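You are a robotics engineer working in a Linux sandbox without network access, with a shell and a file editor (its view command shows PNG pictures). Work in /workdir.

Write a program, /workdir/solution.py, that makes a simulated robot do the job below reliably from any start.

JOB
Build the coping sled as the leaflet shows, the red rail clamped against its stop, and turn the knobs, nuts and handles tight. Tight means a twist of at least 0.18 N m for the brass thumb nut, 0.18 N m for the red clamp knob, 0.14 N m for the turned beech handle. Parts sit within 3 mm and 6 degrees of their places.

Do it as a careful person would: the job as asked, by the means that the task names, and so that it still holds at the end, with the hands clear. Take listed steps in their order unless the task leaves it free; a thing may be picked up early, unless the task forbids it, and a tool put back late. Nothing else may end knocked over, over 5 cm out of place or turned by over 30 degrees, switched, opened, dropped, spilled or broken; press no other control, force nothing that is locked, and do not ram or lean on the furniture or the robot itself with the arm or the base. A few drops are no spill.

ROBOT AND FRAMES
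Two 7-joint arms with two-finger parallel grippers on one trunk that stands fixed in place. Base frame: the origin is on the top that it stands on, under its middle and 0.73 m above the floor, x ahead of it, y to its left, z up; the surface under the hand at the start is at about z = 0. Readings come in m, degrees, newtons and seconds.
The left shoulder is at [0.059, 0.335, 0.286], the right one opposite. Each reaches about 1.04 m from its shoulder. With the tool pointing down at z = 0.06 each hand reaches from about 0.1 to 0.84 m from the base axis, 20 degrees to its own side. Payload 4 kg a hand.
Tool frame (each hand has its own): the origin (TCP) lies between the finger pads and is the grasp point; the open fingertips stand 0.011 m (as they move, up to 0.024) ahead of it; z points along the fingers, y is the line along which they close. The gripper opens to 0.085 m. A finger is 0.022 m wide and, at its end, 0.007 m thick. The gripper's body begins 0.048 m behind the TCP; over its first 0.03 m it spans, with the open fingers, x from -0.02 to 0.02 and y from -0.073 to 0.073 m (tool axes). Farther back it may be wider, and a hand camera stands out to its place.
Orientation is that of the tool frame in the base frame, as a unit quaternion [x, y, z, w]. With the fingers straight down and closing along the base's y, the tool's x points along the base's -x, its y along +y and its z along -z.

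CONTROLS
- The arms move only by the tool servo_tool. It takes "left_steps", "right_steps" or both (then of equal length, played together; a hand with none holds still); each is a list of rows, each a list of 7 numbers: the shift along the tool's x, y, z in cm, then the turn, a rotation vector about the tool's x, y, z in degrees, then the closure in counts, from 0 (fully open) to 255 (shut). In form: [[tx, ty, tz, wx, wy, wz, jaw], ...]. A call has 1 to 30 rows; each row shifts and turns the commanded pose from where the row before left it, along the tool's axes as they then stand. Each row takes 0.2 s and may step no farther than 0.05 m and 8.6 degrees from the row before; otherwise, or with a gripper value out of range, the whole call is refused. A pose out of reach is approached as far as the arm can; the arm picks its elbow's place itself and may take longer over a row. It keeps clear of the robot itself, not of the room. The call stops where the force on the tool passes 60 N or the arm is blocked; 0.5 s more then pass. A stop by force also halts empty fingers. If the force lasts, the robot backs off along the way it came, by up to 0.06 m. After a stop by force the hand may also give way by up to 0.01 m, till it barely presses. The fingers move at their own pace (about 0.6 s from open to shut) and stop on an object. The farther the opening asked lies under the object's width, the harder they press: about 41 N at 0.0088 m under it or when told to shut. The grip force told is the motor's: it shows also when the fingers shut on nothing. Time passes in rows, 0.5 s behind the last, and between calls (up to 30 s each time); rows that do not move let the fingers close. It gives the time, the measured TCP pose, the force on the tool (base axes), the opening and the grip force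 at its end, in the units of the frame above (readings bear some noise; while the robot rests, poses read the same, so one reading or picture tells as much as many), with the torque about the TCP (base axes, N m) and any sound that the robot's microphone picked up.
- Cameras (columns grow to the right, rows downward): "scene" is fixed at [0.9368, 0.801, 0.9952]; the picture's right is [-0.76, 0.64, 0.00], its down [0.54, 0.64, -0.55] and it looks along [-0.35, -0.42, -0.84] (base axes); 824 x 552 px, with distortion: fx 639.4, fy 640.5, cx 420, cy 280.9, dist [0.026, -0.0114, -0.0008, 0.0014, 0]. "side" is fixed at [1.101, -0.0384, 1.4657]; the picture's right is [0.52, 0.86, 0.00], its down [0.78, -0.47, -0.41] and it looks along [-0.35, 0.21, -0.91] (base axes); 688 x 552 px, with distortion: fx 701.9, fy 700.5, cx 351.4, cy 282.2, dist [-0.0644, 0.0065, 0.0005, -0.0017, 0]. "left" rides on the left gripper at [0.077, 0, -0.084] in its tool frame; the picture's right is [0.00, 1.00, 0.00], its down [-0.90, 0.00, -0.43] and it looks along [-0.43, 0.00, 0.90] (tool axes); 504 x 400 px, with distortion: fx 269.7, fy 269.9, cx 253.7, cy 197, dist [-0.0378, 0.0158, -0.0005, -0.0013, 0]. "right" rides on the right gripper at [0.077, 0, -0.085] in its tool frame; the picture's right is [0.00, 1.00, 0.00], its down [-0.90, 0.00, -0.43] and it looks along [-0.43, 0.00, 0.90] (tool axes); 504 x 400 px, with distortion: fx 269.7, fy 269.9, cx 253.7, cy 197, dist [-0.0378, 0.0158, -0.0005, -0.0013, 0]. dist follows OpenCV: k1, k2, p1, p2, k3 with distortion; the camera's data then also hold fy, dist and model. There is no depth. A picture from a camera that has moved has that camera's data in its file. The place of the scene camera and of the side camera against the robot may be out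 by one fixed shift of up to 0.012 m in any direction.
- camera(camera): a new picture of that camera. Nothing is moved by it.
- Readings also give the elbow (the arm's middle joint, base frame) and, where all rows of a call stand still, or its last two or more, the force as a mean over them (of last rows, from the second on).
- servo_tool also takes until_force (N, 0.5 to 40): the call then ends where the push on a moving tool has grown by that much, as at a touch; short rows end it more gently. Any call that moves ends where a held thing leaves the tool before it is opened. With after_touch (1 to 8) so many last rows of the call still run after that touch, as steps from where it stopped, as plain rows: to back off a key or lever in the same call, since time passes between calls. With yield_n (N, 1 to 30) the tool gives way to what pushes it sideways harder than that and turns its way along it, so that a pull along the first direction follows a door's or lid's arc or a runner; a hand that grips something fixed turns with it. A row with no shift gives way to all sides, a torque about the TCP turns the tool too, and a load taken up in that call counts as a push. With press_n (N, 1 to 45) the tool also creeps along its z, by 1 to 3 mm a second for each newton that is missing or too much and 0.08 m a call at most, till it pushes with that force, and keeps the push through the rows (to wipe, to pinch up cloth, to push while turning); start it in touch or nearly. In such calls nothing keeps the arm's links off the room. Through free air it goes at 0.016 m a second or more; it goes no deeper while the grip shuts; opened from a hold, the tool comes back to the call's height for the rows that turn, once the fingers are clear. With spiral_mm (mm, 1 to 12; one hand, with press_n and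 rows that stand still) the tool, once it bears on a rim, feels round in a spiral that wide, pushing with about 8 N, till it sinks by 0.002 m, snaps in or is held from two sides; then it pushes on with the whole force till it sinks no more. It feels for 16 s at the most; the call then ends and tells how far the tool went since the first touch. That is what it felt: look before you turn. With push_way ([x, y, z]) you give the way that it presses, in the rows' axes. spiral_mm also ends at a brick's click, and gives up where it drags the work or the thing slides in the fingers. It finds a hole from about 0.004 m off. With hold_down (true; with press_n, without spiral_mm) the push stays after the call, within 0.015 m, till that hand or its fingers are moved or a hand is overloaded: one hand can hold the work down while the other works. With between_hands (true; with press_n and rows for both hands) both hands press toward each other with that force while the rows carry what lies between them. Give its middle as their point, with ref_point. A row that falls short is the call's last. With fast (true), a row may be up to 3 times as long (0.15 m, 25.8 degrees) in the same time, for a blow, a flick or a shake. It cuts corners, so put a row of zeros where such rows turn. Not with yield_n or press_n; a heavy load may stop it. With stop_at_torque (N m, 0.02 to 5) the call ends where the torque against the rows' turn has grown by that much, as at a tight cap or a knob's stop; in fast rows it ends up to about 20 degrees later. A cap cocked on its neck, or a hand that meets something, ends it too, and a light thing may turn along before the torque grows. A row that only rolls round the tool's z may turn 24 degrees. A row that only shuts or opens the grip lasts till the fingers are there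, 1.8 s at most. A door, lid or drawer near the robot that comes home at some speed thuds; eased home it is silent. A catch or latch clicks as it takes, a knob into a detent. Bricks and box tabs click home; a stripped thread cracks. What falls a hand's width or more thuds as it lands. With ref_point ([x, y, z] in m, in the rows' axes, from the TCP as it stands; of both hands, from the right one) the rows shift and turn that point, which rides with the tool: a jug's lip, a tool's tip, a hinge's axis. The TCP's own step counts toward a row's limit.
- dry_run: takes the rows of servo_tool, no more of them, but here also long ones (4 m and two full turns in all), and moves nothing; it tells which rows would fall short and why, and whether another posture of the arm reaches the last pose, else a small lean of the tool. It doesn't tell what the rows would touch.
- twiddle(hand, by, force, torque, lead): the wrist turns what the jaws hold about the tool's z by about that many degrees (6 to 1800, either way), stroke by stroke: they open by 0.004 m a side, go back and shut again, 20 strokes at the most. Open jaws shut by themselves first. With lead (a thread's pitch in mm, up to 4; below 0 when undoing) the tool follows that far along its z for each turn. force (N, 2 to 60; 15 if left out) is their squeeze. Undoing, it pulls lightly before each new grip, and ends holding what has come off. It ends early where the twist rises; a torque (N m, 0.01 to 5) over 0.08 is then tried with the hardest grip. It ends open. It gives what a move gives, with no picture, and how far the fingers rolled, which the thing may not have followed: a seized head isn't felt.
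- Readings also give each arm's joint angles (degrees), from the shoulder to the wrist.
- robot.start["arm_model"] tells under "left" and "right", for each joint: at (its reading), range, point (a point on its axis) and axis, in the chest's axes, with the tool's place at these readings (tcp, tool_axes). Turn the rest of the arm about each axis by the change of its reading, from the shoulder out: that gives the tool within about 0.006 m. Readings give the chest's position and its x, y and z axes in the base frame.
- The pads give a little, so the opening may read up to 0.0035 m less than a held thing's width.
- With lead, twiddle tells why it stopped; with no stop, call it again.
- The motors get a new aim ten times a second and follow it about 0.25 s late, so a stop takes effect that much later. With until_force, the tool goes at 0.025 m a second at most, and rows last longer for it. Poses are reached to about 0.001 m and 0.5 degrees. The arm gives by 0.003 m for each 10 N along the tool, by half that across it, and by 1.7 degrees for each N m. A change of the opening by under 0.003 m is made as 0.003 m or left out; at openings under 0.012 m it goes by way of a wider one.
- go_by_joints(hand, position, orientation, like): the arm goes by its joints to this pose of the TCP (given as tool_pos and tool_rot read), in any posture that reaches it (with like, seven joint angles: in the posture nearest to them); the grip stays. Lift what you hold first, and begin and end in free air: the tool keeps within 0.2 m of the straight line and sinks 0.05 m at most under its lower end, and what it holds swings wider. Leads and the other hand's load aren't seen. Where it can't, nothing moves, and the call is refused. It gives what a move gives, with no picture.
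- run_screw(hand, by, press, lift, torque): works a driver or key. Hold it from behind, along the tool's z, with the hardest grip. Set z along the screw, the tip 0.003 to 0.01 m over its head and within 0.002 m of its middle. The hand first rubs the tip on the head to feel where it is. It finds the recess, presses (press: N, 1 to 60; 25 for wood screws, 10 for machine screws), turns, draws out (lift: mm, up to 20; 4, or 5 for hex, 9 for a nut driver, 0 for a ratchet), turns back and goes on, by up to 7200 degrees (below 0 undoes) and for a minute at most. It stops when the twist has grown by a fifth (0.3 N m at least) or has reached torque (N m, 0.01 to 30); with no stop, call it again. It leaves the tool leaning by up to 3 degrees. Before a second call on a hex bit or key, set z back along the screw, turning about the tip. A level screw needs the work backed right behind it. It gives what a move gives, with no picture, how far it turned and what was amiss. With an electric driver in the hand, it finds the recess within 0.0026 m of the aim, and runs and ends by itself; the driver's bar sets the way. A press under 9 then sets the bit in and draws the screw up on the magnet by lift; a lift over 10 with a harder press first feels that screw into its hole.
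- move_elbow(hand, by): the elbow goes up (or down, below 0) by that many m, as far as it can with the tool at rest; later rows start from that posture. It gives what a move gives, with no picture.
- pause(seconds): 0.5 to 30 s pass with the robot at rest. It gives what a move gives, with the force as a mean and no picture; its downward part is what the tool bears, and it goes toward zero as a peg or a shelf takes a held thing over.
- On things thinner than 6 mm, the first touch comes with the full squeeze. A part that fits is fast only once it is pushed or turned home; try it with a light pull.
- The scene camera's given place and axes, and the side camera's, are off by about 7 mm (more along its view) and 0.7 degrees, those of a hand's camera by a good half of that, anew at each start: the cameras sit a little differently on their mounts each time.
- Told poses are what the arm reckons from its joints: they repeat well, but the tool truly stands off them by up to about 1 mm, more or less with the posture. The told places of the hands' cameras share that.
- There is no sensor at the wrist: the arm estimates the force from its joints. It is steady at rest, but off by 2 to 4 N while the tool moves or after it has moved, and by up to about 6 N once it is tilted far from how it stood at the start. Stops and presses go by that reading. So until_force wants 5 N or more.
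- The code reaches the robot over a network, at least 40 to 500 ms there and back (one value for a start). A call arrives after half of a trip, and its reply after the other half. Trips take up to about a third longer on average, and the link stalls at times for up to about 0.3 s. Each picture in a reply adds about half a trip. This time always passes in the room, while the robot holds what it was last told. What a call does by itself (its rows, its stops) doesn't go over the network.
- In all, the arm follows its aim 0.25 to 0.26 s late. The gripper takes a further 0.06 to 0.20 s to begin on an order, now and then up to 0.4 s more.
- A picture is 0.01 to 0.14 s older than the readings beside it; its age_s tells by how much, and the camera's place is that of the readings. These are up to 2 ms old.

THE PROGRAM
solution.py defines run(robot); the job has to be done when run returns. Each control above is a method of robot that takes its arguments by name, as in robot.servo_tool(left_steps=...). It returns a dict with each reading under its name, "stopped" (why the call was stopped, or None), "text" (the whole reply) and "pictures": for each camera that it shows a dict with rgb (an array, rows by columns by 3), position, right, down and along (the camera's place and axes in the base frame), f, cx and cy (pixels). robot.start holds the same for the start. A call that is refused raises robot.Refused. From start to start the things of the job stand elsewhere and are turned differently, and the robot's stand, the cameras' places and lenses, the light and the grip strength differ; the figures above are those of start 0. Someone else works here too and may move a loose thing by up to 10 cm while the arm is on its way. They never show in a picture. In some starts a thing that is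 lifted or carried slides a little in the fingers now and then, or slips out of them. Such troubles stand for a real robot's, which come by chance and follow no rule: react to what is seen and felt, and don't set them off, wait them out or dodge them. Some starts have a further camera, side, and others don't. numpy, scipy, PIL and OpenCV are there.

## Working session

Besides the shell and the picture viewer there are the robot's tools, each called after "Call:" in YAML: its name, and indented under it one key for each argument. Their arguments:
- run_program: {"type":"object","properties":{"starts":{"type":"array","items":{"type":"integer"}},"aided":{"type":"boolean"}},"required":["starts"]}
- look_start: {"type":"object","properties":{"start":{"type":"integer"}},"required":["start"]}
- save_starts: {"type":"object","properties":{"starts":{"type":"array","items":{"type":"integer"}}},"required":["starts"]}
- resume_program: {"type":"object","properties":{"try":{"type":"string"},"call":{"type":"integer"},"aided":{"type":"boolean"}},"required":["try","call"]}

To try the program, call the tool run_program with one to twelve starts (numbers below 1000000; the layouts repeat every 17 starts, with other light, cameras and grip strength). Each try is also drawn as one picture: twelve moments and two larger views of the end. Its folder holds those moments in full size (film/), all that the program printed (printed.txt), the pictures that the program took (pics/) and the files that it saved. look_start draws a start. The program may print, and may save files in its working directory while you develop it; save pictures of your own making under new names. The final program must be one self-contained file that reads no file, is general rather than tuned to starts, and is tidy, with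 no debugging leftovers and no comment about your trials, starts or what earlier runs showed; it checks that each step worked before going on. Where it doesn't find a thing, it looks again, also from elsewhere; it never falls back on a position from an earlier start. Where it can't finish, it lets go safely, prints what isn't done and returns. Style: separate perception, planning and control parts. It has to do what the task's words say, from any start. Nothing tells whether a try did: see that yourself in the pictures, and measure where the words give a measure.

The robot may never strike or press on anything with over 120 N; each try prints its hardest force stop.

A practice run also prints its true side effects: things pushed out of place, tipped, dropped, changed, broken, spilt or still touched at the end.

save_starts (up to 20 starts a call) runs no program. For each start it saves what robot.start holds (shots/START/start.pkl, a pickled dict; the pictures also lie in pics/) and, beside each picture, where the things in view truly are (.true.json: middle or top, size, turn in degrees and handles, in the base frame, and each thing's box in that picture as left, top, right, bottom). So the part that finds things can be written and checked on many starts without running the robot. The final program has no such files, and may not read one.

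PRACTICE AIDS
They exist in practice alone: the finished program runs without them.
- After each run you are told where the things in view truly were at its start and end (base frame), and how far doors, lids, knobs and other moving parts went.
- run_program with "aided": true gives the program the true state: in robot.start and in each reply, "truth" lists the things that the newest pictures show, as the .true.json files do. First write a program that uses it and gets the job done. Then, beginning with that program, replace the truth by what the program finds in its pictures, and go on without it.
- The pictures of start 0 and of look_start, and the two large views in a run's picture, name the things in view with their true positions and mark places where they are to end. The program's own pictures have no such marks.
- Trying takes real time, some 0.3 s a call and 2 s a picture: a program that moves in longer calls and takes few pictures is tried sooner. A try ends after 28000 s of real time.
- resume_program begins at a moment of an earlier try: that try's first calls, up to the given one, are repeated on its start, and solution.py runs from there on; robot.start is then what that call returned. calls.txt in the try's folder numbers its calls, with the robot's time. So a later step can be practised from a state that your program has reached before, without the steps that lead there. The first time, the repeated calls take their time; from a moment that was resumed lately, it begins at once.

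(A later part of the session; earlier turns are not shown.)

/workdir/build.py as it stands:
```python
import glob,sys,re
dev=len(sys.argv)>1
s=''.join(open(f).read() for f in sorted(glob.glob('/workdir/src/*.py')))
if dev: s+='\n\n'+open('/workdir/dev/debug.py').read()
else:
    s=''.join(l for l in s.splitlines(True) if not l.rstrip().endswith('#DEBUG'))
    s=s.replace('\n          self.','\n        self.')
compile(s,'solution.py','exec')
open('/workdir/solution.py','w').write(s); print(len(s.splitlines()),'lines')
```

```bash
cd /workdir; ls; wc -l src/*.py dev/debug.py build.py; cat dev/cfg.json
```

```text
build.py
data
dev
pics
runs
shots
solution.py
src
start0
    16 src/00_head.py
   352 src/10_geometry.py
    41 src/12_hand.py
   150 src/14_kit.py
   234 src/20_camera.py
   159 src/22_fit.py
   196 src/24_search.py
   128 src/26_scene.py
    89 src/30_routes.py
   147 src/32_grips.py
    75 src/34_plans.py
   130 src/40_arm.py
   248 src/50_job.py
    60 dev/debug.py
     9 build.py
  2034 total
{"print":0,"stop":6}
```

```bash
cd /workdir; cat src/00_head.py src/10_geometry.py src/12_hand.py src/14_kit.py
```

```text
"""Builds the coping sled of the leaflet with two arms and their hand cameras.

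The file has five parts: geometry (shapes of the kit and of the hand), perception (where things are),
planning (how to take and set them), control (how the arms move and feel) and the job itself.
Lengths are in metres unless a name or a comment says otherwise; shapes are drawn in millimetres.
"""
import functools
import itertools
from dataclasses import dataclass, field, replace

import cv2
import numpy as np
from scipy import ndimage
from scipy.spatial import ConvexHull
from scipy.spatial.transform import Rotation


# ======================================================================================================================
# Geometry
# ======================================================================================================================

MM = 0.001
EAST, NORTH, UP = np.eye(3)


def unit(v):
    v = np.asarray(v, float)
    return v / (np.linalg.norm(v, axis=-1, keepdims=True) + 1e-12)


def turn(axis, degrees):
    """Rotation matrix about an axis."""
    return Rotation.from_rotvec(unit(axis) * np.radians(degrees)).as_matrix()


def angle_between(a, b):
    return np.degrees(np.arctan2(np.linalg.norm(np.cross(a, b), axis=-1), np.sum(a * b, axis=-1)))


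def swing(a, b):
    """The shortest rotation that takes direction a to direction b."""
    axis = np.cross(a, b)
    if np.linalg.norm(axis) < 1e-9:
        axis = np.cross(a, EAST if abs(a[0]) < 0.9 else NORTH)
    return turn(axis, angle_between(a, b))


def wrap(degrees):
    return (degrees + 180) % 360 - 180


def heading(v):
    return np.degrees(np.arctan2(v[1], v[0]))


def signed_angle(a, b, axis):
    return np.degrees(np.arctan2((np.cross(a, b) * axis).sum(-1), (a * b).sum(-1)))


def rotate(R, v):
    return (R @ np.asarray(v, float)[..., None])[..., 0]


class Pose:
    """A rigid transform, rotation R and then shift t, or an array of them."""

    def __init__(self, R=np.eye(3), t=(0, 0, 0)):
        self.R, self.t = np.asarray(R, float), np.asarray(t, float)

    def __matmul__(self, other):
        return Pose(self.R @ other.R, rotate(self.R, other.t) + self.t)

    def __getitem__(self, index):
        return Pose(self.R[index], self.t[index])

    def __call__(self, points):
        return np.asarray(points) @ self.R.T + self.t

    def local(self, points):
        return (np.asarray(points) - self.t) @ self.R

    def inverse(self):
        back = self.R.swapaxes(-1, -2)
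        return Pose(back, -rotate(back, self.t))

    def shifted(self, by):
        return Pose(self.R, self.t + by)

    def turned(self, axis, degrees):
        """Turned about one of its own axes."""
        return Pose(self.R @ turn(axis, degrees), self.t)

    def nudged(self, step):
        """Turned about its own origin by step[:3] (radians) and shifted by step[3:], both in the outer frame."""
        return Pose(Rotation.from_rotvec(step[..., :3]).as_matrix() @ self.R, self.t + step[..., 3:])

    def step_from(self, other):
        """The nudge that takes the other pose to this one."""
        return np.r_[Rotation.from_matrix(self.R @ other.R.T).as_rotvec(), self.t - other.t]

    @property
    def axis(self):
        return self.R[..., 2]

    @property
    def tilt(self):
        return angle_between(self.axis, UP)


def stacked(poses):
    """One array of poses from several poses or arrays of them."""
    return Pose(np.concatenate([pose.R.reshape(-1, 3, 3) for pose in poses]),
                np.concatenate([pose.t.reshape(-1, 3) for pose in poses]))


def pointing_down(position, yaw):
    """A tool pose with the fingers straight down and the camera on the side that the yaw points to."""
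    return Pose(turn(UP, yaw) @ turn(EAST, 180), position)


class Solid:
    """A convex piece of a shape."""

    def __init__(self, corners):
        hull = ConvexHull(corners)
        self.corners, self.triangles = corners[hull.vertices], corners[hull.simplices]
        self.planes = np.unique(hull.equations.round(6), axis=0)
        self.centre = (self.corners.min(0) + self.corners.max(0)) / 2
        self.radius = np.linalg.norm(self.corners - self.centre, axis=1).max()

    def distance(self, points):
        """How far the points lie outside (below 0: inside); never more than the true distance."""
        return (points @ self.planes[:, :3].T + self.planes[:, 3]).max(-1)

    def surface(self, spacing):
        """Points spread over the solid's surface, its corners and edges before all others."""
        edges, faces = [self.corners], []
        for triangle in self.triangles:
            count = int(np.linalg.norm(triangle - np.roll(triangle, 1, 0), axis=1).max() / spacing * 2) + 1
            a, b = np.triu_indices(count + 1)
            shares = np.c_[a, b - a, count - b] / count
            edges.append(shares[shares.min(1) == 0] @ triangle)
            faces.append(shares @ triangle)
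        points = np.vstack(edges + faces)
        first = np.unique((points / spacing).round(), axis=0, return_index=True)[1]
        return points[np.union1d(first, np.arange(len(self.corners)))]

    def hides(self, points, eye, shrink):
        """Which points the solid, made smaller by shrink, hides from the eye."""
        start = points @ self.planes[:, :3].T + self.planes[:, 3] + shrink
        rate = (eye - points) @ self.planes[:, :3].T
        cross = -start / np.where(np.abs(rate) < 1e-9, 1e-9, rate)
        enter = np.where(rate < 0, cross, 0).max(1)
        leave = np.where(rate >= 0, cross, 1).min(1)
        return enter < leave


class Shape:
    """A rigid body as convex solids, with the creases and round flanks that make its outline in a picture."""

    def __init__(self, spacing=3.0, coloured=1):
        self.spacing = spacing  # of the outline's points
        self.coloured = coloured  # how many of the solids, from the first, have its colour
        self.solids = []
        self.creases = np.zeros((0, 15))  # point, tangent, both faces' normals, both faces' widths, 1 at a hole
        self.flanks = np.zeros((0, 6))  # x, y, z of a section's middle, its radius, the normal's radial and axial part

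    def add_creases(self, points, tangents, normals_a, normals_b, width_a, width_b, hole=0):
        columns = [np.broadcast_to(c, (len(points), 3)) for c in
                   (points * MM, tangents, normals_a, normals_b, (width_a * MM, width_b * MM, hole))]
        self.creases = np.vstack([self.creases, np.hstack(columns)])

    def add_solid(self, corners):
        self.solids.append(Solid(np.array(corners, float) * MM))
        return self

    def add_block(self, xs, ys, zs):
        return self.add_solid(list(itertools.product(xs, ys, zs)))

    def box(self, size, at=(0, 0, 0), axes=np.eye(3)):
        size, at = np.array(size, float), np.array(at, float)
        for along, a, b in ((0, 1, 2), (1, 2, 0), (2, 0, 1)):
            count = int(np.clip(size[along] / self.spacing, 2, 24))
            line = np.outer((np.arange(count) + 1) / (count + 1) - 0.5, axes[along] * size[along])
            for side_a, side_b in itertools.product((-1, 1), repeat=2):
                edge = at + (side_a * size[a] * axes[a] + side_b * size[b] * axes[b]) / 2 + line
                self.add_creases(edge, axes[along], side_a * axes[a], side_b * axes[b], size[b], size[a])
        return self.add_solid(at + np.array(list(itertools.product((-0.5, 0.5), repeat=3))) * size @ axes)

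    def ring(self, radius):
        angles = np.linspace(0, 2 * np.pi, int(np.clip(2 * np.pi * radius / self.spacing, 8, 24)), endpoint=False)
        outward = np.c_[np.cos(angles), np.sin(angles), 0 * angles]
        return outward, np.cross(UP, outward)

    def lathe(self, profile, at=(0, 0), rims=(-1, 1)):
        """A convex round body from its (z, radius) profile, with sharp rims at its foot (-1) and its top (1)."""
        profile, middle = np.array(profile, float), np.r_[at, 0.0]
        for (z0, r0), (z1, r1) in zip(profile, profile[1:]):
            count = int(np.clip(np.hypot(z1 - z0, r1 - r0) / self.spacing, 1, 8))
            share = (np.arange(count) + 0.5) / count
            rows = np.c_[np.tile(at, (count, 1)), z0 + share * (z1 - z0), r0 + share * (r1 - r0)] * MM
            self.flanks = np.vstack([self.flanks, np.c_[rows, np.tile(unit([z1 - z0, r0 - r1]), (count, 1))]])
        for side in rims:
            (z, radius), (z_in, radius_in) = profile[:2] if side < 0 else profile[:-3:-1]
            outward, tangent = self.ring(radius)
            wall = unit(outward * abs(z - z_in) + UP * side * (radius_in - radius))
            self.add_creases(middle + outward * radius + UP * z, tangent, UP * side, wall, 2 * radius, abs(z - z_in))
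        angles = np.linspace(0, 2 * np.pi, 12, endpoint=False)
        return self.add_solid([middle + (r * np.cos(a), r * np.sin(a), z) for z, r in profile for a in angles])

    def cylinder(self, radius, z0, z1, at=(0, 0), rims=(-1, 1)):
        return self.lathe([(z0, radius), (z1, radius)], at, rims)

    def hole(self, radius, z, side, at=(0, 0)):
        outward, tangent = self.ring(radius)
        self.add_creases(np.r_[at, z] + outward * radius, tangent, UP * side, UP * side, 2 * radius, 2 * radius, 1)
        return self

    def bore(self, radius, height, at=(0, 0)):
        return self.hole(radius, height / 2, 1, at).hole(radius, -height / 2, -1, at)

    def star(self, mean, ripple, z0, z1):
        """A six-lobed grip with a lobe along x."""
        angles = np.linspace(0, 2 * np.pi, 48, endpoint=False)
        outline = (mean + ripple * np.cos(6 * angles))[:, None] * np.c_[np.cos(angles), np.sin(angles), 0 * angles]
        tangent = unit(np.roll(outline, -1, 0) - np.roll(outline, 1, 0))
        for side, z in ((-1, z0), (1, z1)):
            self.add_creases(outline + UP * z, tangent, UP * side, np.cross(tangent, UP), 2 * mean, z1 - z0)
        tip = ripple * 1.2
        for lobe in range(6):
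            spin = turn(UP, 60 * lobe)
            at = spin[:2, 0] * (mean + ripple - tip)
            sections = np.c_[np.tile(at, (3, 1)), np.linspace(z0, z1, 5)[1:-1], np.full(3, tip)] * MM
            self.flanks = np.vstack([self.flanks, np.c_[sections, np.tile((1, 0), (3, 1))]])
            if lobe < 3:
                half = np.array([outline[k] for k in (-4, -1, 0, 1, 4)]) @ spin.T
                self.add_solid([side * corner + UP * z for corner in half for side in (-1, 1) for z in (z0, z1)])
        return self

    def corners(self):
        return np.vstack([solid.corners for solid in self.solids])

    def radius(self):
        return np.linalg.norm(self.corners, axis=1).max()

    def core(self):
        """Points spread through the solids that have the shape's colour."""
        solids = self.solids[:self.coloured]
        corners = np.vstack([solid.corners for solid in solids])
        points = np.random.default_rng(0).uniform(corners.min(0), corners.max(0), (4000, 3))
        return points[np.min([solid.distance(points) for solid in solids], axis=0) < -0.001][:50]

    def skin(self):
        """Points spread over the surface."""
        return np.vstack([solid.surface(0.008) for solid in self.solids])

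    def distance(self, points):
        return np.min([solid.distance(points) for solid in self.solids], axis=0)

    def sample(self, count, rng):
        """A shape with only so many of this one's outline points, for quick trials."""
        share = min(count / (len(self.creases) + 2 * len(self.flanks)), 1)
        thinned = Shape()
        thinned.creases, thinned.flanks = (rng.permutation(rows)[:round(len(rows) * share)].astype(np.float32)
                                           for rows in (self.creases, self.flanks))
        return thinned

    def outline(self, eyes):
        """For each eye (in the shape's frame): points, tangents and weights of the edges that face it."""
        eyes = eyes[:, None, :]
        points, tangents, normal_a, normal_b = (self.creases[:, k:k + 3] for k in (0, 3, 6, 9))
        sight = eyes - points
        span = np.linalg.norm(sight, axis=-1)
        facing_a, facing_b = ((sight * normal).sum(-1) / span for normal in (normal_a, normal_b))
        weight = (np.maximum(facing_a, facing_b) > 0.02) * 1.0
        for facing, width in ((facing_a, self.creases[:, 12]), (facing_b, self.creases[:, 13])):
            weight *= np.where((facing > 0) & (facing * width < 0.009 * span), 0.3, 1)  # a face seen as a mere sliver
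        all_points, all_tangents = [np.broadcast_to(points, sight.shape)], [np.broadcast_to(tangents, sight.shape)]
        weights = [weight]
        middle, (radius, radial, axial) = self.flanks[:, :3], self.flanks[:, 3:].T
        offset = eyes - middle
        cosine = (radius - axial * offset[..., 2] / radial) / (np.hypot(offset[..., 0], offset[..., 1]) + 1e-9)
        for side in (-1, 1):
            angle = np.arctan2(offset[..., 1], offset[..., 0]) + side * np.arccos(cosine.clip(-1, 1))
            outward = np.stack([np.cos(angle), np.sin(angle), 0 * angle], -1)
            all_points.append(middle + outward * radius[:, None])
            all_tangents.append(UP * radial[:, None] - outward * axial[:, None])
            weights.append((np.abs(cosine) < 0.9) * (np.abs(unit(offset)[..., 2]) < 0.97) * 1.0)
        return np.hstack(all_points), np.hstack(all_tangents), np.hstack(weights)


@dataclass(eq=False)
class Thing:
    """A shape at a place in the room."""
    name: str
    shape: Shape
    pose: Pose
    score: float = 0.0  # how well it fitted the pictures
    on_base: Pose = None  # its pose in the frame of the sled's base, once it is built in
    rests: int = 0  # how often it has been set down to be taken anew

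    def at(self, pose):
        return replace(self, pose=pose)

    @property
    def kind(self):
        return KINDS[self.name]

    def distance(self, points):
        return self.shape.distance(self.pose.local(points))

    @property
    def corners(self):
        return self.pose(self.shape.corners)


class Relief:
    """The height of the highest thing over each square millimetre of the bench."""
    CORNER, CELLS = np.array([0.1, -0.6]), np.array([750, 1500])

    def __init__(self, things, plates_only=False):
        self.maps = {0: np.zeros(self.CELLS, np.float32)}
        for thing in things:
            for solid in thing.shape.solids[:1 if plates_only else None]:
                self.paint(solid, thing.pose)

    def cells(self, points):
        return np.rint((points[..., :2] - self.CORNER) / MM).astype(np.int32).clip(0, self.CELLS - 1)

    def paint(self, solid, pose):
        cells = self.cells(pose(solid.corners))
        low, high = cells.min(0), cells.max(0) + 1
        xs, ys = (self.CORNER[k] + np.arange(low[k], high[k]) * MM for k in (0, 1))
        top, bottom = np.full((len(xs), len(ys)), 1.0), np.full((len(xs), len(ys)), -1.0)
        for (a, b, c), offset in zip(solid.planes[:, :3] @ pose.R.T, solid.planes[:, 3]):
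            level = (np.dot((a, b, c), pose.t) - offset - a * xs[:, None] - b * ys) / np.copysign(max(abs(c), 1e-6), c)
            if np.signbit(c):
                bottom = np.maximum(bottom, level)
            else:
                top = np.minimum(top, level)
        patch = self.maps[0][low[0]:high[0], low[1]:high[1]]
        patch[:] = np.where(top >= bottom, np.maximum(patch, top), patch)

    def height(self, points, margin=0):
        """The greatest height within so many millimetres of each point."""
        if margin not in self.maps:
            form = cv2.MORPH_ELLIPSE if margin < 10 else cv2.MORPH_RECT
            self.maps[margin] = cv2.dilate(self.maps[0], cv2.getStructuringElement(form, (2 * margin + 1,) * 2))
        cells = self.cells(points)
        return self.maps[margin][cells[..., 0], cells[..., 1]]

    def lift(self, points, margin, gap):
        """How far a set of points (the last axis but one) has to rise to keep the margin aside and the gap below."""
        return (self.height(points, margin) - points[..., 2]).max(-1) + gap

    def ball_height(self, points, radius):
        """How high the middle of a ball of this radius (cm) rests at each point."""
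        if ("ball", radius) not in self.maps:
            coarse = self.maps[0].reshape(self.CELLS[0] // 10, 10, -1, 10).max((1, 3))
            squared = radius ** 2 - (np.mgrid[-radius:radius + 1, -radius:radius + 1] ** 2).sum(0)
            self.maps["ball", radius] = ndimage.grey_dilation(coarse, footprint=squared >= 0,
                                                              structure=0.01 * np.sqrt(squared.clip(0)))
        cells = self.cells(points) // 10
        return self.maps["ball", radius][cells[..., 0], cells[..., 1]]


FULL_OPENING = 0.0851
PAD = np.array([0.0219, 0.0067, 0.0374])  # a finger pad's size along the tool's x, y and z


def fingertip(width):
    """How far the fingertips stand ahead of the TCP at this opening."""
    return 0.0111 + np.sqrt(0.0575 ** 2 - (0.037 - (FULL_OPENING - width) / 2) ** 2) - 0.044


@functools.lru_cache(64)
def finger_shape(width):
    """In the tool's frame: the two pads, their backs, the inner and the outer links, and the palm."""
    inner, tip, pad = width / 2 / MM, fingertip(width) / MM, PAD / MM
    shape = Shape(spacing=2.0)
    for side in (-1, 1):
        shape.box(pad, (0, side * (inner + pad[1] / 2), tip - pad[2] / 2))
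    back = [(inner + 7, tip - 1), (inner + 12, tip - 10), (inner + 15, tip - 38), (inner + 7, tip - 38)]
    inner_link = [(inner + 2, tip - 40), (inner + 13, tip - 40), (inner + 16, tip - 50), (20, -82), (6, -80)]
    outer_link = [(inner + 13, tip - 40), (inner + 30, tip - 47), (inner + 33, tip - 56), (62, -68), (70, -90),
                  (20, -85)]
    for section, half in ((back, 7.5), (inner_link, 19.5), (outer_link, 14)):
        for side in (-1, 1):
            shape.add_solid([(x, side * y, z) for y, z in section for x in (-half, half)])
    return shape.add_block((-31, 31), (-38, 38), (-64, -100))


def wrist_shape():
    """In the tool's frame: the hand behind its fingers, with both cameras' housings."""
    shape = Shape().cylinder(40, -250, -92).add_block((-20, 20), (-20, 20), (-47, -70))
    shape.add_block((-55, -30), (-19, 19), (-78, -124)).add_block((36, 75), (-47, 47), (-134, -172))
    return shape.add_block((60, 97), (-24, 24), (-78, -122)).add_block((36, 62), (-15, 15), (-102, -126))


@functools.lru_cache(64)
def hand_points(width):
    """Points on the fingers' ends, on their links and on the rest of the hand, each with the margin (mm) it adds."""
    solids = finger_shape(width).solids
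    groups = ((solids[:4], 0.004, 0), (solids[4:], 0.007, 3), (wrist_shape().solids, 0.012, 6))
    return [(np.vstack([solid.surface(spacing) for solid in group]), margin) for group, spacing, margin in groups]

BASE_TOP, MAT_TOP = 12.0, 8.5  # mm
CLAMP_STUDS = [(side * 38.5, -20) for side in (-1, 1)]
DOWELS = [(side * 38.5, -62) for side in (-1, 1)]
VISOR_STUDS = [(side * 115, 66) for side in (-1, 1)]
HANDLE_STUDS = [(side * 115, -48) for side in (-1, 1)]
PEG_HOLES = [(38.5, 22), (38.5, 64)]
MAT_PINS = {16.5: [(120, -95), (60, -95), (120, 25), (60, 25), (115, 92), (35, 92), (-110, 25), (-110, 92)],
            20.5: [(120, -35), (60, -35), (0, -35), (-60, -35)]}  # by the height of their tops


def base_shape():
    shape = Shape().box((289.6, 179.6, BASE_TOP), (0, 0, BASE_TOP / 2)).box((31.8, 9.8, 10), (0, -82, 17))
    for places, radius, top in ((CLAMP_STUDS, 3.5, 56), (DOWELS, 3.5, 21.5), (VISOR_STUDS, 2.8, 74),
                                (HANDLE_STUDS, 3.3, 24)):
        for at in places:
            shape.lathe([(BASE_TOP, radius), (top - 1, radius), (top, radius - 0.6)], at, rims=(1,))
    for at in PEG_HOLES:
        shape.hole(4.0, BASE_TOP, 1, at)
    return shape


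def pin_mat_shape():
    shape = Shape().box((309.6, 249.6, MAT_TOP), (0, 0, MAT_TOP / 2))
    for top, places in MAT_PINS.items():
        for at in places:
            shape.cylinder(2.3, MAT_TOP, top, at, rims=(1,))
    return shape


def block_mat_shape():
    shape = Shape().box((309.6, 249.6, MAT_TOP), (0, 0, MAT_TOP / 2))
    for y in (50, 100):
        shape.box((22, 22, 32), (-110, y, MAT_TOP + 16)).hole(4.1, MAT_TOP + 32, 1, (-110, y))
    for x in (-60, 60):
        shape.add_block((x - 5, x + 5), (-122, -68), (MAT_TOP, 18.5))
    return shape


def leaflet_shape():
    """A card that leans back from its foot, with the frames of its lowest pictures on the face toward x."""
    face, across, up = axes = turn(NORTH, -30).T
    shape = Shape().box((3, 420, 297), up * 153 - face * 1.5, axes)
    frames = [((y, 12), (y, 100)) for y in (-121, -41, 80)] + [((y, 15), (y, 83)) for y in (85, 195)]
    frames += [((-201, 100), (201, 100)), ((85, 15), (195, 15)), ((85, 83), (195, 83))]
    for start, end in np.array(frames) @ (across, up):
        shape.add_creases(np.linspace(start, end, 16), unit(end - start), face, face, 50, 50)
    return shape


def block_shape(size, hole_radius=0.0, hole_y=0.0):
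    shape = Shape(spacing=4.0).box(size)
    for side in (-1, 1) if hole_radius else ():
        shape.bore(hole_radius, size[2], (0, side * hole_y))
    return shape


def ring_shape(radius, height, hole_radius):
    return Shape().cylinder(radius, -height / 2, height / 2).bore(hole_radius, height)


def knob_shape():
    shape = Shape(coloured=4).star(18.2, 2.65, 0.4, 13.1)
    return shape.cylinder(10.9, -13.1, 0.4, rims=(-1,)).hole(4.3, -13.1, -1)


def nut_shape():
    return Shape(coloured=2).cylinder(13.1, -3, 8).cylinder(7.5, -8, -3, rims=(-1,)).bore(2.7, 16)


def peg_shape():
    return Shape().cylinder(7.7, 9.2, 21.5).lathe([(-21.5, 2.6), (-19.5, 3.7), (9.2, 3.7)], rims=(-1,))


def handle_shape():
    shape = Shape(coloured=2).lathe([(-14.4, 10.1), (6.4, 15.8), (26, 16), (31.3, 14.8), (37.6, 7.7)], rims=(1,))
    return shape.lathe([(-37.6, 14.7), (-14.4, 10.1)], rims=(-1,)).hole(4.4, -37.6, -1)


@dataclass
class Kind:
    """A sort of thing. Blocks are long along y, round things stand along z."""
    shape: Shape
    colour: str
    form: str  # "round", "block", or "board" for what stands level on the bench and isn't picked up
    count: int = 1
    either_way_up: bool = False
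    clear_score: float = 0.62  # a find that scores this much needs no second opinion
    lying: float = 90  # the tilt at which it comes to rest when it falls over
    lobes: int = 24  # how many turns about z leave it the same

    def __post_init__(self):
        if self.form == "block":
            self.either_way_up, self.lobes = True, 2

    @property
    def height(self):
        return np.ptp(self.shape.corners[:, 2])


KINDS = {
    "base": Kind(base_shape(), "blue", "board"),
    "pin mat": Kind(pin_mat_shape(), "mat", "board"),
    "block mat": Kind(block_mat_shape(), "mat", "board"),
    "leaflet": Kind(leaflet_shape(), "paper", "board"),
    "visor": Kind(block_shape((47.7, 280, 7.7), 3.4, 115), "amber", "block"),
    "rail": Kind(block_shape((36.1, 166, 21.4)), "orange", "block"),
    "fence": Kind(block_shape((39.9, 76, 11.6), 4.0, 21), "walnut", "block", 2),
    "backer": Kind(block_shape((36.1, 76, 21.6), 4.0, 21), "pine", "block"),
    "bar": Kind(block_shape((26, 115.2, 11.5), 4.1, 38.5), "metal", "block"),
    "knob": Kind(knob_shape(), "red", "round", 2, clear_score=0.52, lying=58, lobes=6),
    "handle": Kind(handle_shape(), "beech", "round", 2, clear_score=0.55, lying=88),
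    "nut": Kind(nut_shape(), "brass", "round", 2, lying=44),
    "peg": Kind(peg_shape(), "yellow", "round", 2, clear_score=0.55, lying=82),
    "collar": Kind(ring_shape(10, 9.8, 4.5), "black", "round", 2, True),
    "washer": Kind(ring_shape(10, 4.8, 3.8), "white", "round", 2, True),
    "pillar": Kind(ring_shape(9, 40, 3.4), "metal", "round", 2, True, 0.55),
}


@dataclass(eq=False)
class Place:
    """Where a part belongs, in the frame of the sled's base and in millimetres."""
    name: str
    at: tuple  # the part's middle
    height: float
    travel: float  # from where it first meets its studs, holes or neighbours down to its seat
    drop: float = 0  # how far it may be left to slide down by itself
    yaw: float = 0
    pitch: float = 0  # of its thread

    @property
    def pose(self):
        return Pose(turn(UP, self.yaw), np.r_[self.at, self.height] * MM)


LEAFLET = [
    *(Place("fence", (x, -41), 18, travel=44, drop=3) for x, _ in CLAMP_STUDS),
    Place("backer", (38.5, 43), 23, travel=0),
    Place("rail", (0, 6), 23, travel=12),
    *(Place("peg", at, 24.8, travel=30.7, drop=13) for at in PEG_HOLES),
    *(Place("collar", at, 29, travel=32, drop=14) for at in CLAMP_STUDS),
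    Place("bar", (0, -20), 40, travel=22, drop=3, yaw=90),
    *(Place("knob", at, 59.1, travel=10, pitch=1.25) for at in CLAMP_STUDS),
    *(Place("pillar", at, 32, travel=62, drop=14) for at in VISOR_STUDS),
    Place("visor", (0, 66), 56, travel=22, drop=3, yaw=90),
    *(Place("washer", at, 62.5, travel=14, drop=9) for at in VISOR_STUDS),
    *(Place("nut", at, 73, travel=9, pitch=1.0) for at in VISOR_STUDS),
    *(Place("handle", at, 49.6, travel=12, pitch=1.25) for at in HANDLE_STUDS),
]
```

```bash
cd /workdir; cat src/20_camera.py src/22_fit.py
```

```text
# ======================================================================================================================
# Perception
# ======================================================================================================================

# Each colour as the middle and the spread of log(R/G), log(G/B) and log brightness, with the mats' grey as zero.
COLOURS = {
    "bench": ((0.20, 0.21, 0.0), (0.035, 0.03, 0.25)),
    "mat": ((0.0, 0.0, 0.0), (0.03, 0.025, 0.14)),
    "blue": ((-0.15, -0.17, 0.0), (0.06, 0.05, 0.4)),
    "paper": ((0.05, 0.13, 0.3), (0.035, 0.04, 0.35)),
    "amber": ((0.33, 0.54, 0.0), (0.04, 0.06, 0.3)),
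    "orange": ((0.72, 0.38, -0.1), (0.1, 0.06, 0.4)),
    "walnut": ((0.38, 0.30, -0.25), (0.04, 0.04, 0.35)),
    "pine": ((0.13, 0.30, 0.45), (0.06, 0.06, 0.3)),
    "red": ((0.9, 0.1, -0.1), (0.22, 0.08, 0.4)),
    "beech": ((0.28, 0.40, 0.2), (0.05, 0.06, 0.3)),
    "brass": ((0.27, 0.95, -0.2), (0.09, 0.2, 0.6)),
    "yellow": ((0.22, 1.0, 0.3), (0.11, 0.35, 0.4)),
    "white": ((0.02, 0.05, 0.6), (0.04, 0.04, 0.17)),
    "black": ((0.06, 0.05, -0.8), (0.05, 0.05, 0.3)),
    "metal": ((0.04, 0.04, 0.3), (0.05, 0.05, 0.45)),
}
GROUND_COLOURS = ("bench", "mat", "blue")
EDGE_DIRECTIONS = 8


@dataclass
class Mount:
    """Where a hand's camera sits on its tool as told, what the pictures show that to be off by, and its colour cast."""
    told: Pose
    error: Pose = Pose()
    cast: tuple = (0.0, 0.0)


def camera_pose(picture):
    left, _, right = np.linalg.svd(np.array([picture[key] for key in ("right", "down", "along")], float).T)
    return Pose(left @ right, picture["position"])


class View:
    """One picture of a hand's camera."""

    def __init__(self, picture, mount, width, held=None):
        self.smooth = cv2.GaussianBlur(np.asarray(picture["rgb"], np.float32), (0, 0), 0.6)
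        self.size = self.smooth.shape[:2]
        self.focal = np.array([picture["f"], picture.get("fy", picture["f"])])
        self.middle = np.array([picture["cx"], picture["cy"]])
        self.distortion = np.array(picture.get("dist", np.zeros(5)), float)
        self.told, self.mount, self.width, self.held = camera_pose(picture), mount, width, held
        self.slack = Pose()  # how far the arm stood off its told pose for this picture
        self.colour_maps = {}

    @property
    def tool(self):
        return self.told @ self.slack @ self.mount.told.inverse()

    @property
    def fingers(self):
        return Thing("fingers", finger_shape(self.width), self.tool)

    @property
    def load(self):
        """The part in the hand, if there is one, in the base frame."""
        return self.held and self.held.at(self.tool @ self.held.pose)

    @property
    def pose(self):
        return self.told @ self.slack @ self.mount.error

    def pixels(self, local):
        """Pixel positions of points given in the camera's frame."""
        depth = np.maximum(local[..., 2], 1e-3)
        x, y = (local[..., 0] / depth).clip(-2, 2), (local[..., 1] / depth).clip(-2, 2)
        k1, k2, p1, p2, k3 = self.distortion[:5]
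        r2 = x * x + y * y
        gain = 1 + r2 * (k1 + r2 * (k2 + r2 * k3))
        bent = np.stack([x * gain + 2 * p1 * x * y + p2 * (r2 + 2 * x * x),
                         y * gain + 2 * p2 * x * y + p1 * (r2 + 2 * y * y)], -1)
        return bent * self.focal + self.middle

    def project(self, points):
        return self.pixels(self.pose.local(points))

    def inside(self, pixels, margin):
        return ((pixels >= margin) & (pixels <= np.array(self.size[::-1]) - 1 - margin)).all(-1)

    def sample(self, image, pixels):
        pixels = pixels.astype(np.float32)
        return cv2.remap(image, pixels[..., 0], pixels[..., 1], cv2.INTER_LINEAR, borderMode=cv2.BORDER_REPLICATE)

    def nearest_edges(self, pixels, normals, reach):
        """Along each normal: the offset (px) to the clearest edge nearby and how clear it is (0 to 1)."""
        steps = np.arange(-reach - 1.0, reach + 1.1, 0.5)
        line = pixels[:, None] + steps[:, None] * normals[:, None]
        aside = normals[:, None, ::-1] * (1, -1)
        before, here, after = (self.sample(self.smooth, line + k * aside) for k in (-1, 0, 1))
        profile = (before + here + after) / 3
        slope = np.linalg.norm(profile[:, 2:] - profile[:, :-2], axis=-1)
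        along = np.linalg.norm(after - before, axis=-1)[:, 2:-2] / 2
        peak, floor = slope[:, 1:-1], 4 + 0.04 * profile[:, 2:-2].mean(-1)
        clearness = peak ** 2 / (peak ** 2 + floor ** 2 + 2 * along ** 2)
        is_peak = (peak >= slope[:, :-2]) & (peak > slope[:, 2:])
        merit = is_peak * clearness * peak ** 0.3 * np.exp(-(steps[2:-2] / reach) ** 2)
        rows, best = np.arange(len(pixels)), merit.argmax(1)
        low, top, high = (slope[rows, best + k] for k in range(3))
        offset = steps[best + 2] + (0.25 * (low - high) / np.minimum(low - 2 * top + high, -1e-6)).clip(-0.5, 0.5)
        return offset, clearness[rows, best] * is_peak[rows, best]

    def cells(self, pixels):
        """Row and column of each pixel, and whether the picture shows the room there."""
        rows = (pixels[..., 1] + 0.5).clip(0, self.size[0] - 1).astype(np.int32)
        columns = (pixels[..., 0] + 0.5).clip(0, self.size[1] - 1).astype(np.int32)
        return rows, columns, self.inside(pixels, 1) & ~self.blind[rows, columns]

    def silhouette(self, pose, solids, margin):
        """The pixels that solids at a pose cover."""
        mask = np.zeros(self.size, np.uint8)
        placed = self.pose.inverse() @ pose
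        for solid in solids:
            points = placed(solid.corners)
            if solid.radius > 0.06 or points[:, 2].min() < 0.01:
                points = np.linspace(points[:, None], points[None], 16).reshape(-1, 3)
                points = points[(np.abs(points[:, :2]).max(1) < 1.9 * points[:, 2])]
            if len(points) > 2:
                cv2.fillConvexPoly(mask, cv2.convexHull(self.pixels(points).round().astype(np.int32)), 1)
        return cv2.dilate(mask, np.ones((2 * margin + 1,) * 2, np.uint8)) > 0

    def blind(self):
        """The pixels that the hand itself covers."""
        return self.silhouette(self.tool, self.fingers.shape.solids, 3)

    def tints(self):
        """Log(R/G), log(G/B) and the log brightness against the surroundings, at each pixel."""
        logs = np.log(self.smooth + 8)
        light = logs.mean(-1)
        coarse = np.where(self.blind, np.median(light[~self.blind]), light)[::4, ::4]
        around = cv2.resize(cv2.medianBlur((coarse * 45).astype(np.uint8), 25), self.size[::-1]) / np.float32(45)
        return np.dstack([logs[..., 0] - logs[..., 1], logs[..., 1] - logs[..., 2], light - around])

    def density(self, colour):
        middle, spread = np.float32(COLOURS[colour])
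        miss = (((self.tints - middle - np.float32([*self.mount.cast, 0])) / spread) ** 2).sum(-1)
        return (1 + miss / 6) ** -4.5 / spread.prod()

    def ground_density(self):
        return 2 * sum(self.density(colour) for colour in GROUND_COLOURS) + 3

    def colour(self, name):
        """How sure it is (0 to 255) at each pixel that this colour and not the bare ground shows there."""
        if name not in self.colour_maps:
            density = self.density(name)
            share = 2 * density / self.ground_density if name in GROUND_COLOURS else \
                density / (density + self.ground_density)
            self.colour_maps[name] = (255 * share).astype(np.uint8)
        return self.colour_maps[name]

    def edge_distances(self):
        """For each of several directions: how far (in quarter pixels) each pixel lies from an edge that runs so."""
        roots = cv2.GaussianBlur(np.sqrt(self.smooth + 4), (0, 0), 0.7)
        across, down = cv2.Sobel(roots, -1, 1, 0), cv2.Sobel(roots, -1, 0, 1)
        channel = (across ** 2 + down ** 2).argmax(-1)[..., None]
        across, down = (np.take_along_axis(slope, channel, -1)[..., 0] * 200 for slope in (across, down))
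        low = max(2.2 * np.median(np.hypot(across, down)), 110)
        edges = cv2.Canny(across.astype(np.int16), down.astype(np.int16), low, 1.8 * low, L2gradient=True) > 0
        direction = (np.arctan2(down, across) / np.pi + 0.5) * EDGE_DIRECTIONS
        maps = []
        for k in range(EDGE_DIRECTIONS):
            alike = np.abs((direction - k + EDGE_DIRECTIONS / 2) % EDGE_DIRECTIONS - EDGE_DIRECTIONS / 2) < 0.95
            maps.append(cv2.distanceTransform((~(edges & alike)).astype(np.uint8), cv2.DIST_L2, 3))
        return (np.array(maps) * 4).clip(0, 255).astype(np.uint8)


@dataclass
class Edges:
    """The outline points of a thing that one view should show, and where it does show edges."""
    points: np.ndarray  # in the base frame
    gradients: np.ndarray  # pixels across the edge for each metre that a point moves
    offsets: np.ndarray  # pixels from the point to the edge that was seen
    clearness: np.ndarray
    expected: np.ndarray
    index: np.ndarray

    def weights(self, scale):
        return self.expected * self.clearness / (1 + (self.offsets / scale) ** 2) ** 2

    def matches(self, scale):
        return (self.expected * self.clearness * np.exp(-(self.offsets / scale) ** 2)).sum()

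    def rows(self, about):
        """How the offsets answer to a turn about a point and to a shift."""
        return np.hstack([np.cross(self.points - about, self.gradients), self.gradients])


def hidden(points, eye, things, shrink=0.0006):
    """Which points lie behind one of the things."""
    result = np.zeros(len(points), bool)
    if len(points):
        middle = points.mean(0)
        spread = np.linalg.norm(points - middle, axis=1).max()
        for thing in things:
            own_eye, own_middle = thing.pose.local(eye), thing.pose.local(middle)
            ray = own_eye - own_middle
            for solid in thing.shape.solids:
                nearest = own_middle + ray * min(max((solid.centre - own_middle) @ ray / (ray @ ray), 0), 1)
                if np.linalg.norm(solid.centre - nearest) < solid.radius + spread:
                    result |= solid.hides(thing.pose.local(points), own_eye, shrink)
    return result


def find_edges(thing, view, others, reach):
    camera = view.pose
    points, tangents, expected = (a[0] for a in thing.shape.outline(thing.pose.local(camera.t)[None]))
    points, tangents = thing.pose(points), tangents @ thing.pose.R.T
    pixels = view.project(points)
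    index = np.flatnonzero((expected > 0) & view.inside(pixels, 3))
    if thing.name != "fingers":
        index = index[view.cells(pixels[index])[2]]
    index = index[~hidden(points[index], camera.t, [thing])]
    in_hand = [view.load] if view.held and view.held.shape is not thing.shape else []
    index = index[~hidden(points[index], camera.t, [*others, *in_hand], -0.0008)]
    points, tangents, pixels = points[index], tangents[index], pixels[index]
    if not len(index):
        return Edges(points, points, *np.zeros((3, 0)), index)
    jacobian = (view.project(points[:, None] + 1e-4 * np.eye(3)) - pixels[:, None]) / 1e-4
    normals = unit(np.einsum("nk,nkp->np", tangents, jacobian))[:, ::-1] * (1, -1)
    offsets, clearness = view.nearest_edges(pixels, normals, reach)
    return Edges(points, np.einsum("nkp,np->nk", jacobian, normals), offsets, clearness, expected[index], index)



def near(pose, degrees, shift, axes=np.eye(3)):
    """A prior that keeps a fit near a pose, with the spreads of its turns about and its shifts along the axes."""
    spreads = np.r_[np.broadcast_to(np.radians(degrees), 3), np.broadcast_to(shift, 3)]
    rows = np.kron(np.eye(2), axes.T) * 2 / spreads[:, None]
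    return lambda fitted: (rows, rows @ pose.step_from(fitted))


def levelled(pose):
    """The nearest pose that stands level on the bench."""
    return Pose(swing(pose.axis, UP) @ pose.R, pose.t * (1, 1, 0))


def on_bench(pose, degrees=90.0, shift=1.0):
    """The prior of a board that may have slid so far."""
    return near(levelled(pose), (0.02, 0.02, degrees), (shift, shift, 0.00005))


def resting(part):
    """The prior of a part that may have been nudged where it lies."""
    return near(part.pose, (2, 2, 6) if part.pose.tilt < 1 else 5, (0.004, 0.004, 0.0003))


def fit(thing, views, others=(), prior=None, reaches=(5, 3, 2, 2, 1.5)):
    """Moves a thing until its outline lies on the edges in the views. The prior gives (rows, misses) for a pose."""
    for reach in reaches:
        normal, right = np.diag([30.0] * 3 + [3e4] * 3), np.zeros(6)
        for view in views:
            edges = find_edges(thing, view, others, reach)
            rows, weights = edges.rows(thing.pose.t), edges.weights(0.7 * reach)
            normal += rows.T @ (rows * weights[:, None])
            right += rows.T @ (edges.offsets * weights)
        if prior:
            rows, misses = prior(thing.pose)
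            normal += rows.T @ rows
            right += rows.T @ misses
        thing = thing.at(thing.pose.nudged(np.linalg.solve(normal, right)))
    return thing


def judge(thing, views, others):
    """Sets the thing's score (the share of its outline that shows, less for a wrong colour); gives the evidence."""
    matched = expected = 0.0
    colours = []
    core = thing.pose(thing.shape.core)
    for view in views:
        edges = find_edges(thing, view, others, 2)
        matched += edges.matches(1.15)
        expected += edges.expected.sum()
        rows, columns, shown = view.cells(view.project(core))
        shown &= ~hidden(core, view.pose.t, others)
        colours += list(view.colour(thing.kind.colour)[rows, columns][shown] / 255)
    colour = (np.sum(colours) + 0.5) / (len(colours) + 3)
    enough = 0.05 if thing.kind.colour == "metal" else 0.4
    thing.score = matched / (expected + 5) * (0.4 + 0.6 * min(colour / enough, 1))
    return (thing.score - 0.3) * expected


def camera_rows(edges, view):
    """How the offsets answer to a turn and a shift of the camera along its own axes."""
    return -edges.rows(view.pose.t) @ np.kron(np.eye(2), view.told.R)


def mount_prior(mount):
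    return near(Pose(), 0.8, 0.008)(mount.error)


def align_with_fingers(views):
    """A first measure of where one hand's camera sits, from where its own fingers show."""
    mount, fingers = views[0].mount, [view.fingers for view in views]

    def agreement(shift):
        mount.error = Pose(t=shift)
        return sum(find_edges(thing, view, [], 3).matches(2.8) for thing, view in zip(fingers[:3], views))

    steps = np.arange(-8, 9, 2) * MM
    mount.error = Pose(t=max(itertools.product(steps, steps, (-0.005, 0, 0.005)), key=agreement))
    for reach in (4, 3, 2, 2, 1.5, 1.5):
        rows, misses = mount_prior(mount)
        normal, right = rows.T @ rows, rows.T @ misses
        for thing, view in zip(fingers, views):
            edges = find_edges(thing, view, [], reach)
            rows, weights = camera_rows(edges, view), edges.weights(0.7 * reach) / len(views)
            normal += rows.T @ (rows * weights[:, None])
            right += rows.T @ (edges.offsets * weights)
        mount.error = mount.error.nudged(np.linalg.solve(normal, right))


def colour_cast(views):
    """A camera's colour cast, from the bare bench, the mats and the base, which fill most of its pictures."""
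    seen = np.vstack([view.tints[~view.blind][::173, :2] for view in views])
    middles = np.array([COLOURS[name][0][:2] for name in GROUND_COLOURS])

    def likelihood(cast):
        misses = ((seen[:, None] - middles - cast) ** 2).sum(-1)
        return np.log(0.02 + np.exp(-misses / 0.045 ** 2) @ (1, 0.6, 0.2)).sum()

    cast = np.array(max(itertools.product(np.arange(-0.24, 0.25, 0.03), repeat=2), key=likelihood))
    for radius in (0.07, 0.05, 0.04):
        misses = np.vstack([seen - middle - cast for middle in middles[:2]])
        cast += np.median(misses[np.linalg.norm(misses, axis=1) < radius], axis=0)
    return tuple(cast)


def adjust(views, priors, scenery, reaches, mounts=()):
    """Fits each view's slack, the poses of the things that have priors, and the given mounts, all together."""
    block = {id(item): np.arange(6 * k, 6 * k + 6) for k, item in enumerate([*mounts, *views, *priors])}

    def add(items, rows, misses, weights=1.0):
        index = np.concatenate([block[id(item)] for item in items])
        normal[np.ix_(index, index)] += (rows.T * weights) @ rows
        right[index] += (rows.T * weights) @ misses

    for reach in reaches:
        normal, right = np.zeros((6 * len(block),) * 2), np.zeros(6 * len(block))
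        for mount in mounts:
            add([mount], *mount_prior(mount))
        for thing, prior in priors.items():
            add([thing], *prior(thing.pose))
        for view in views:
            add([view], *near(Pose(), 0.07, 0.0006)(view.slack))
            movers = [view.mount, view] if mounts else [view]
            if mounts:
                edges = find_edges(view.fingers, view, [], reach)
                add([view.mount], camera_rows(edges, view), edges.offsets, 0.3 * edges.weights(0.6 * reach))
            for thing in priors:
                if view.inside(view.project(thing.pose(thing.shape.core)), 0).any():
                    edges = find_edges(thing, view, [other for other in scenery if other is not thing], reach)
                    rows = np.hstack([camera_rows(edges, view)] * len(movers) + [edges.rows(thing.pose.t)])
                    add([*movers, thing], rows, edges.offsets, edges.weights(0.6 * reach))
        step = np.linalg.solve(normal, right)
        for mount in mounts:
            mount.error = mount.error.nudged(step[block[id(mount)]])
        for view in views:
            view.slack = view.slack.nudged(step[block[id(view)]])
        for thing in priors:
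            thing.pose = thing.pose.nudged(step[block[id(thing)]])


def shown_share(thing, view, others):
    """How much of a thing's body a view shows."""
    core = thing.pose(thing.shape.core)
    return (view.cells(view.project(core))[2] & ~hidden(core, view.pose.t, others)).mean()


def fit_in_hand(load, view):
    """A held part's pose in the tool's frame. It is taken to sit as before unless the view shows that it slid."""
    tool, before = view.tool, load.at(view.tool @ load.pose)
    firm = fit(before, [view], (), near(before.pose, (0.3, 1.0, 0.5), np.array([0.6, 0.3, 0.4]) * MM, tool.R))
    candidates = [firm]
    for slid in (0, 0.003, 0.007):
        start = before.at(before.pose.shifted(-slid * UP))
        sliding = near(start.pose, (0.5, 6, 1), np.array([2, 0.4, 0]) * MM + 0.004 * np.abs(tool.R[2]), tool.R)
        candidates.append(fit(start, [view], (), sliding, (8, 6, 4, 3, 2, 2, 1.5)))
    for thing in candidates:
        judge(thing, [view], ())
    best = max(candidates, key=lambda thing: thing.score + 0.08 * (thing is firm))
    return best.at(tool.inverse() @ best.pose)
```

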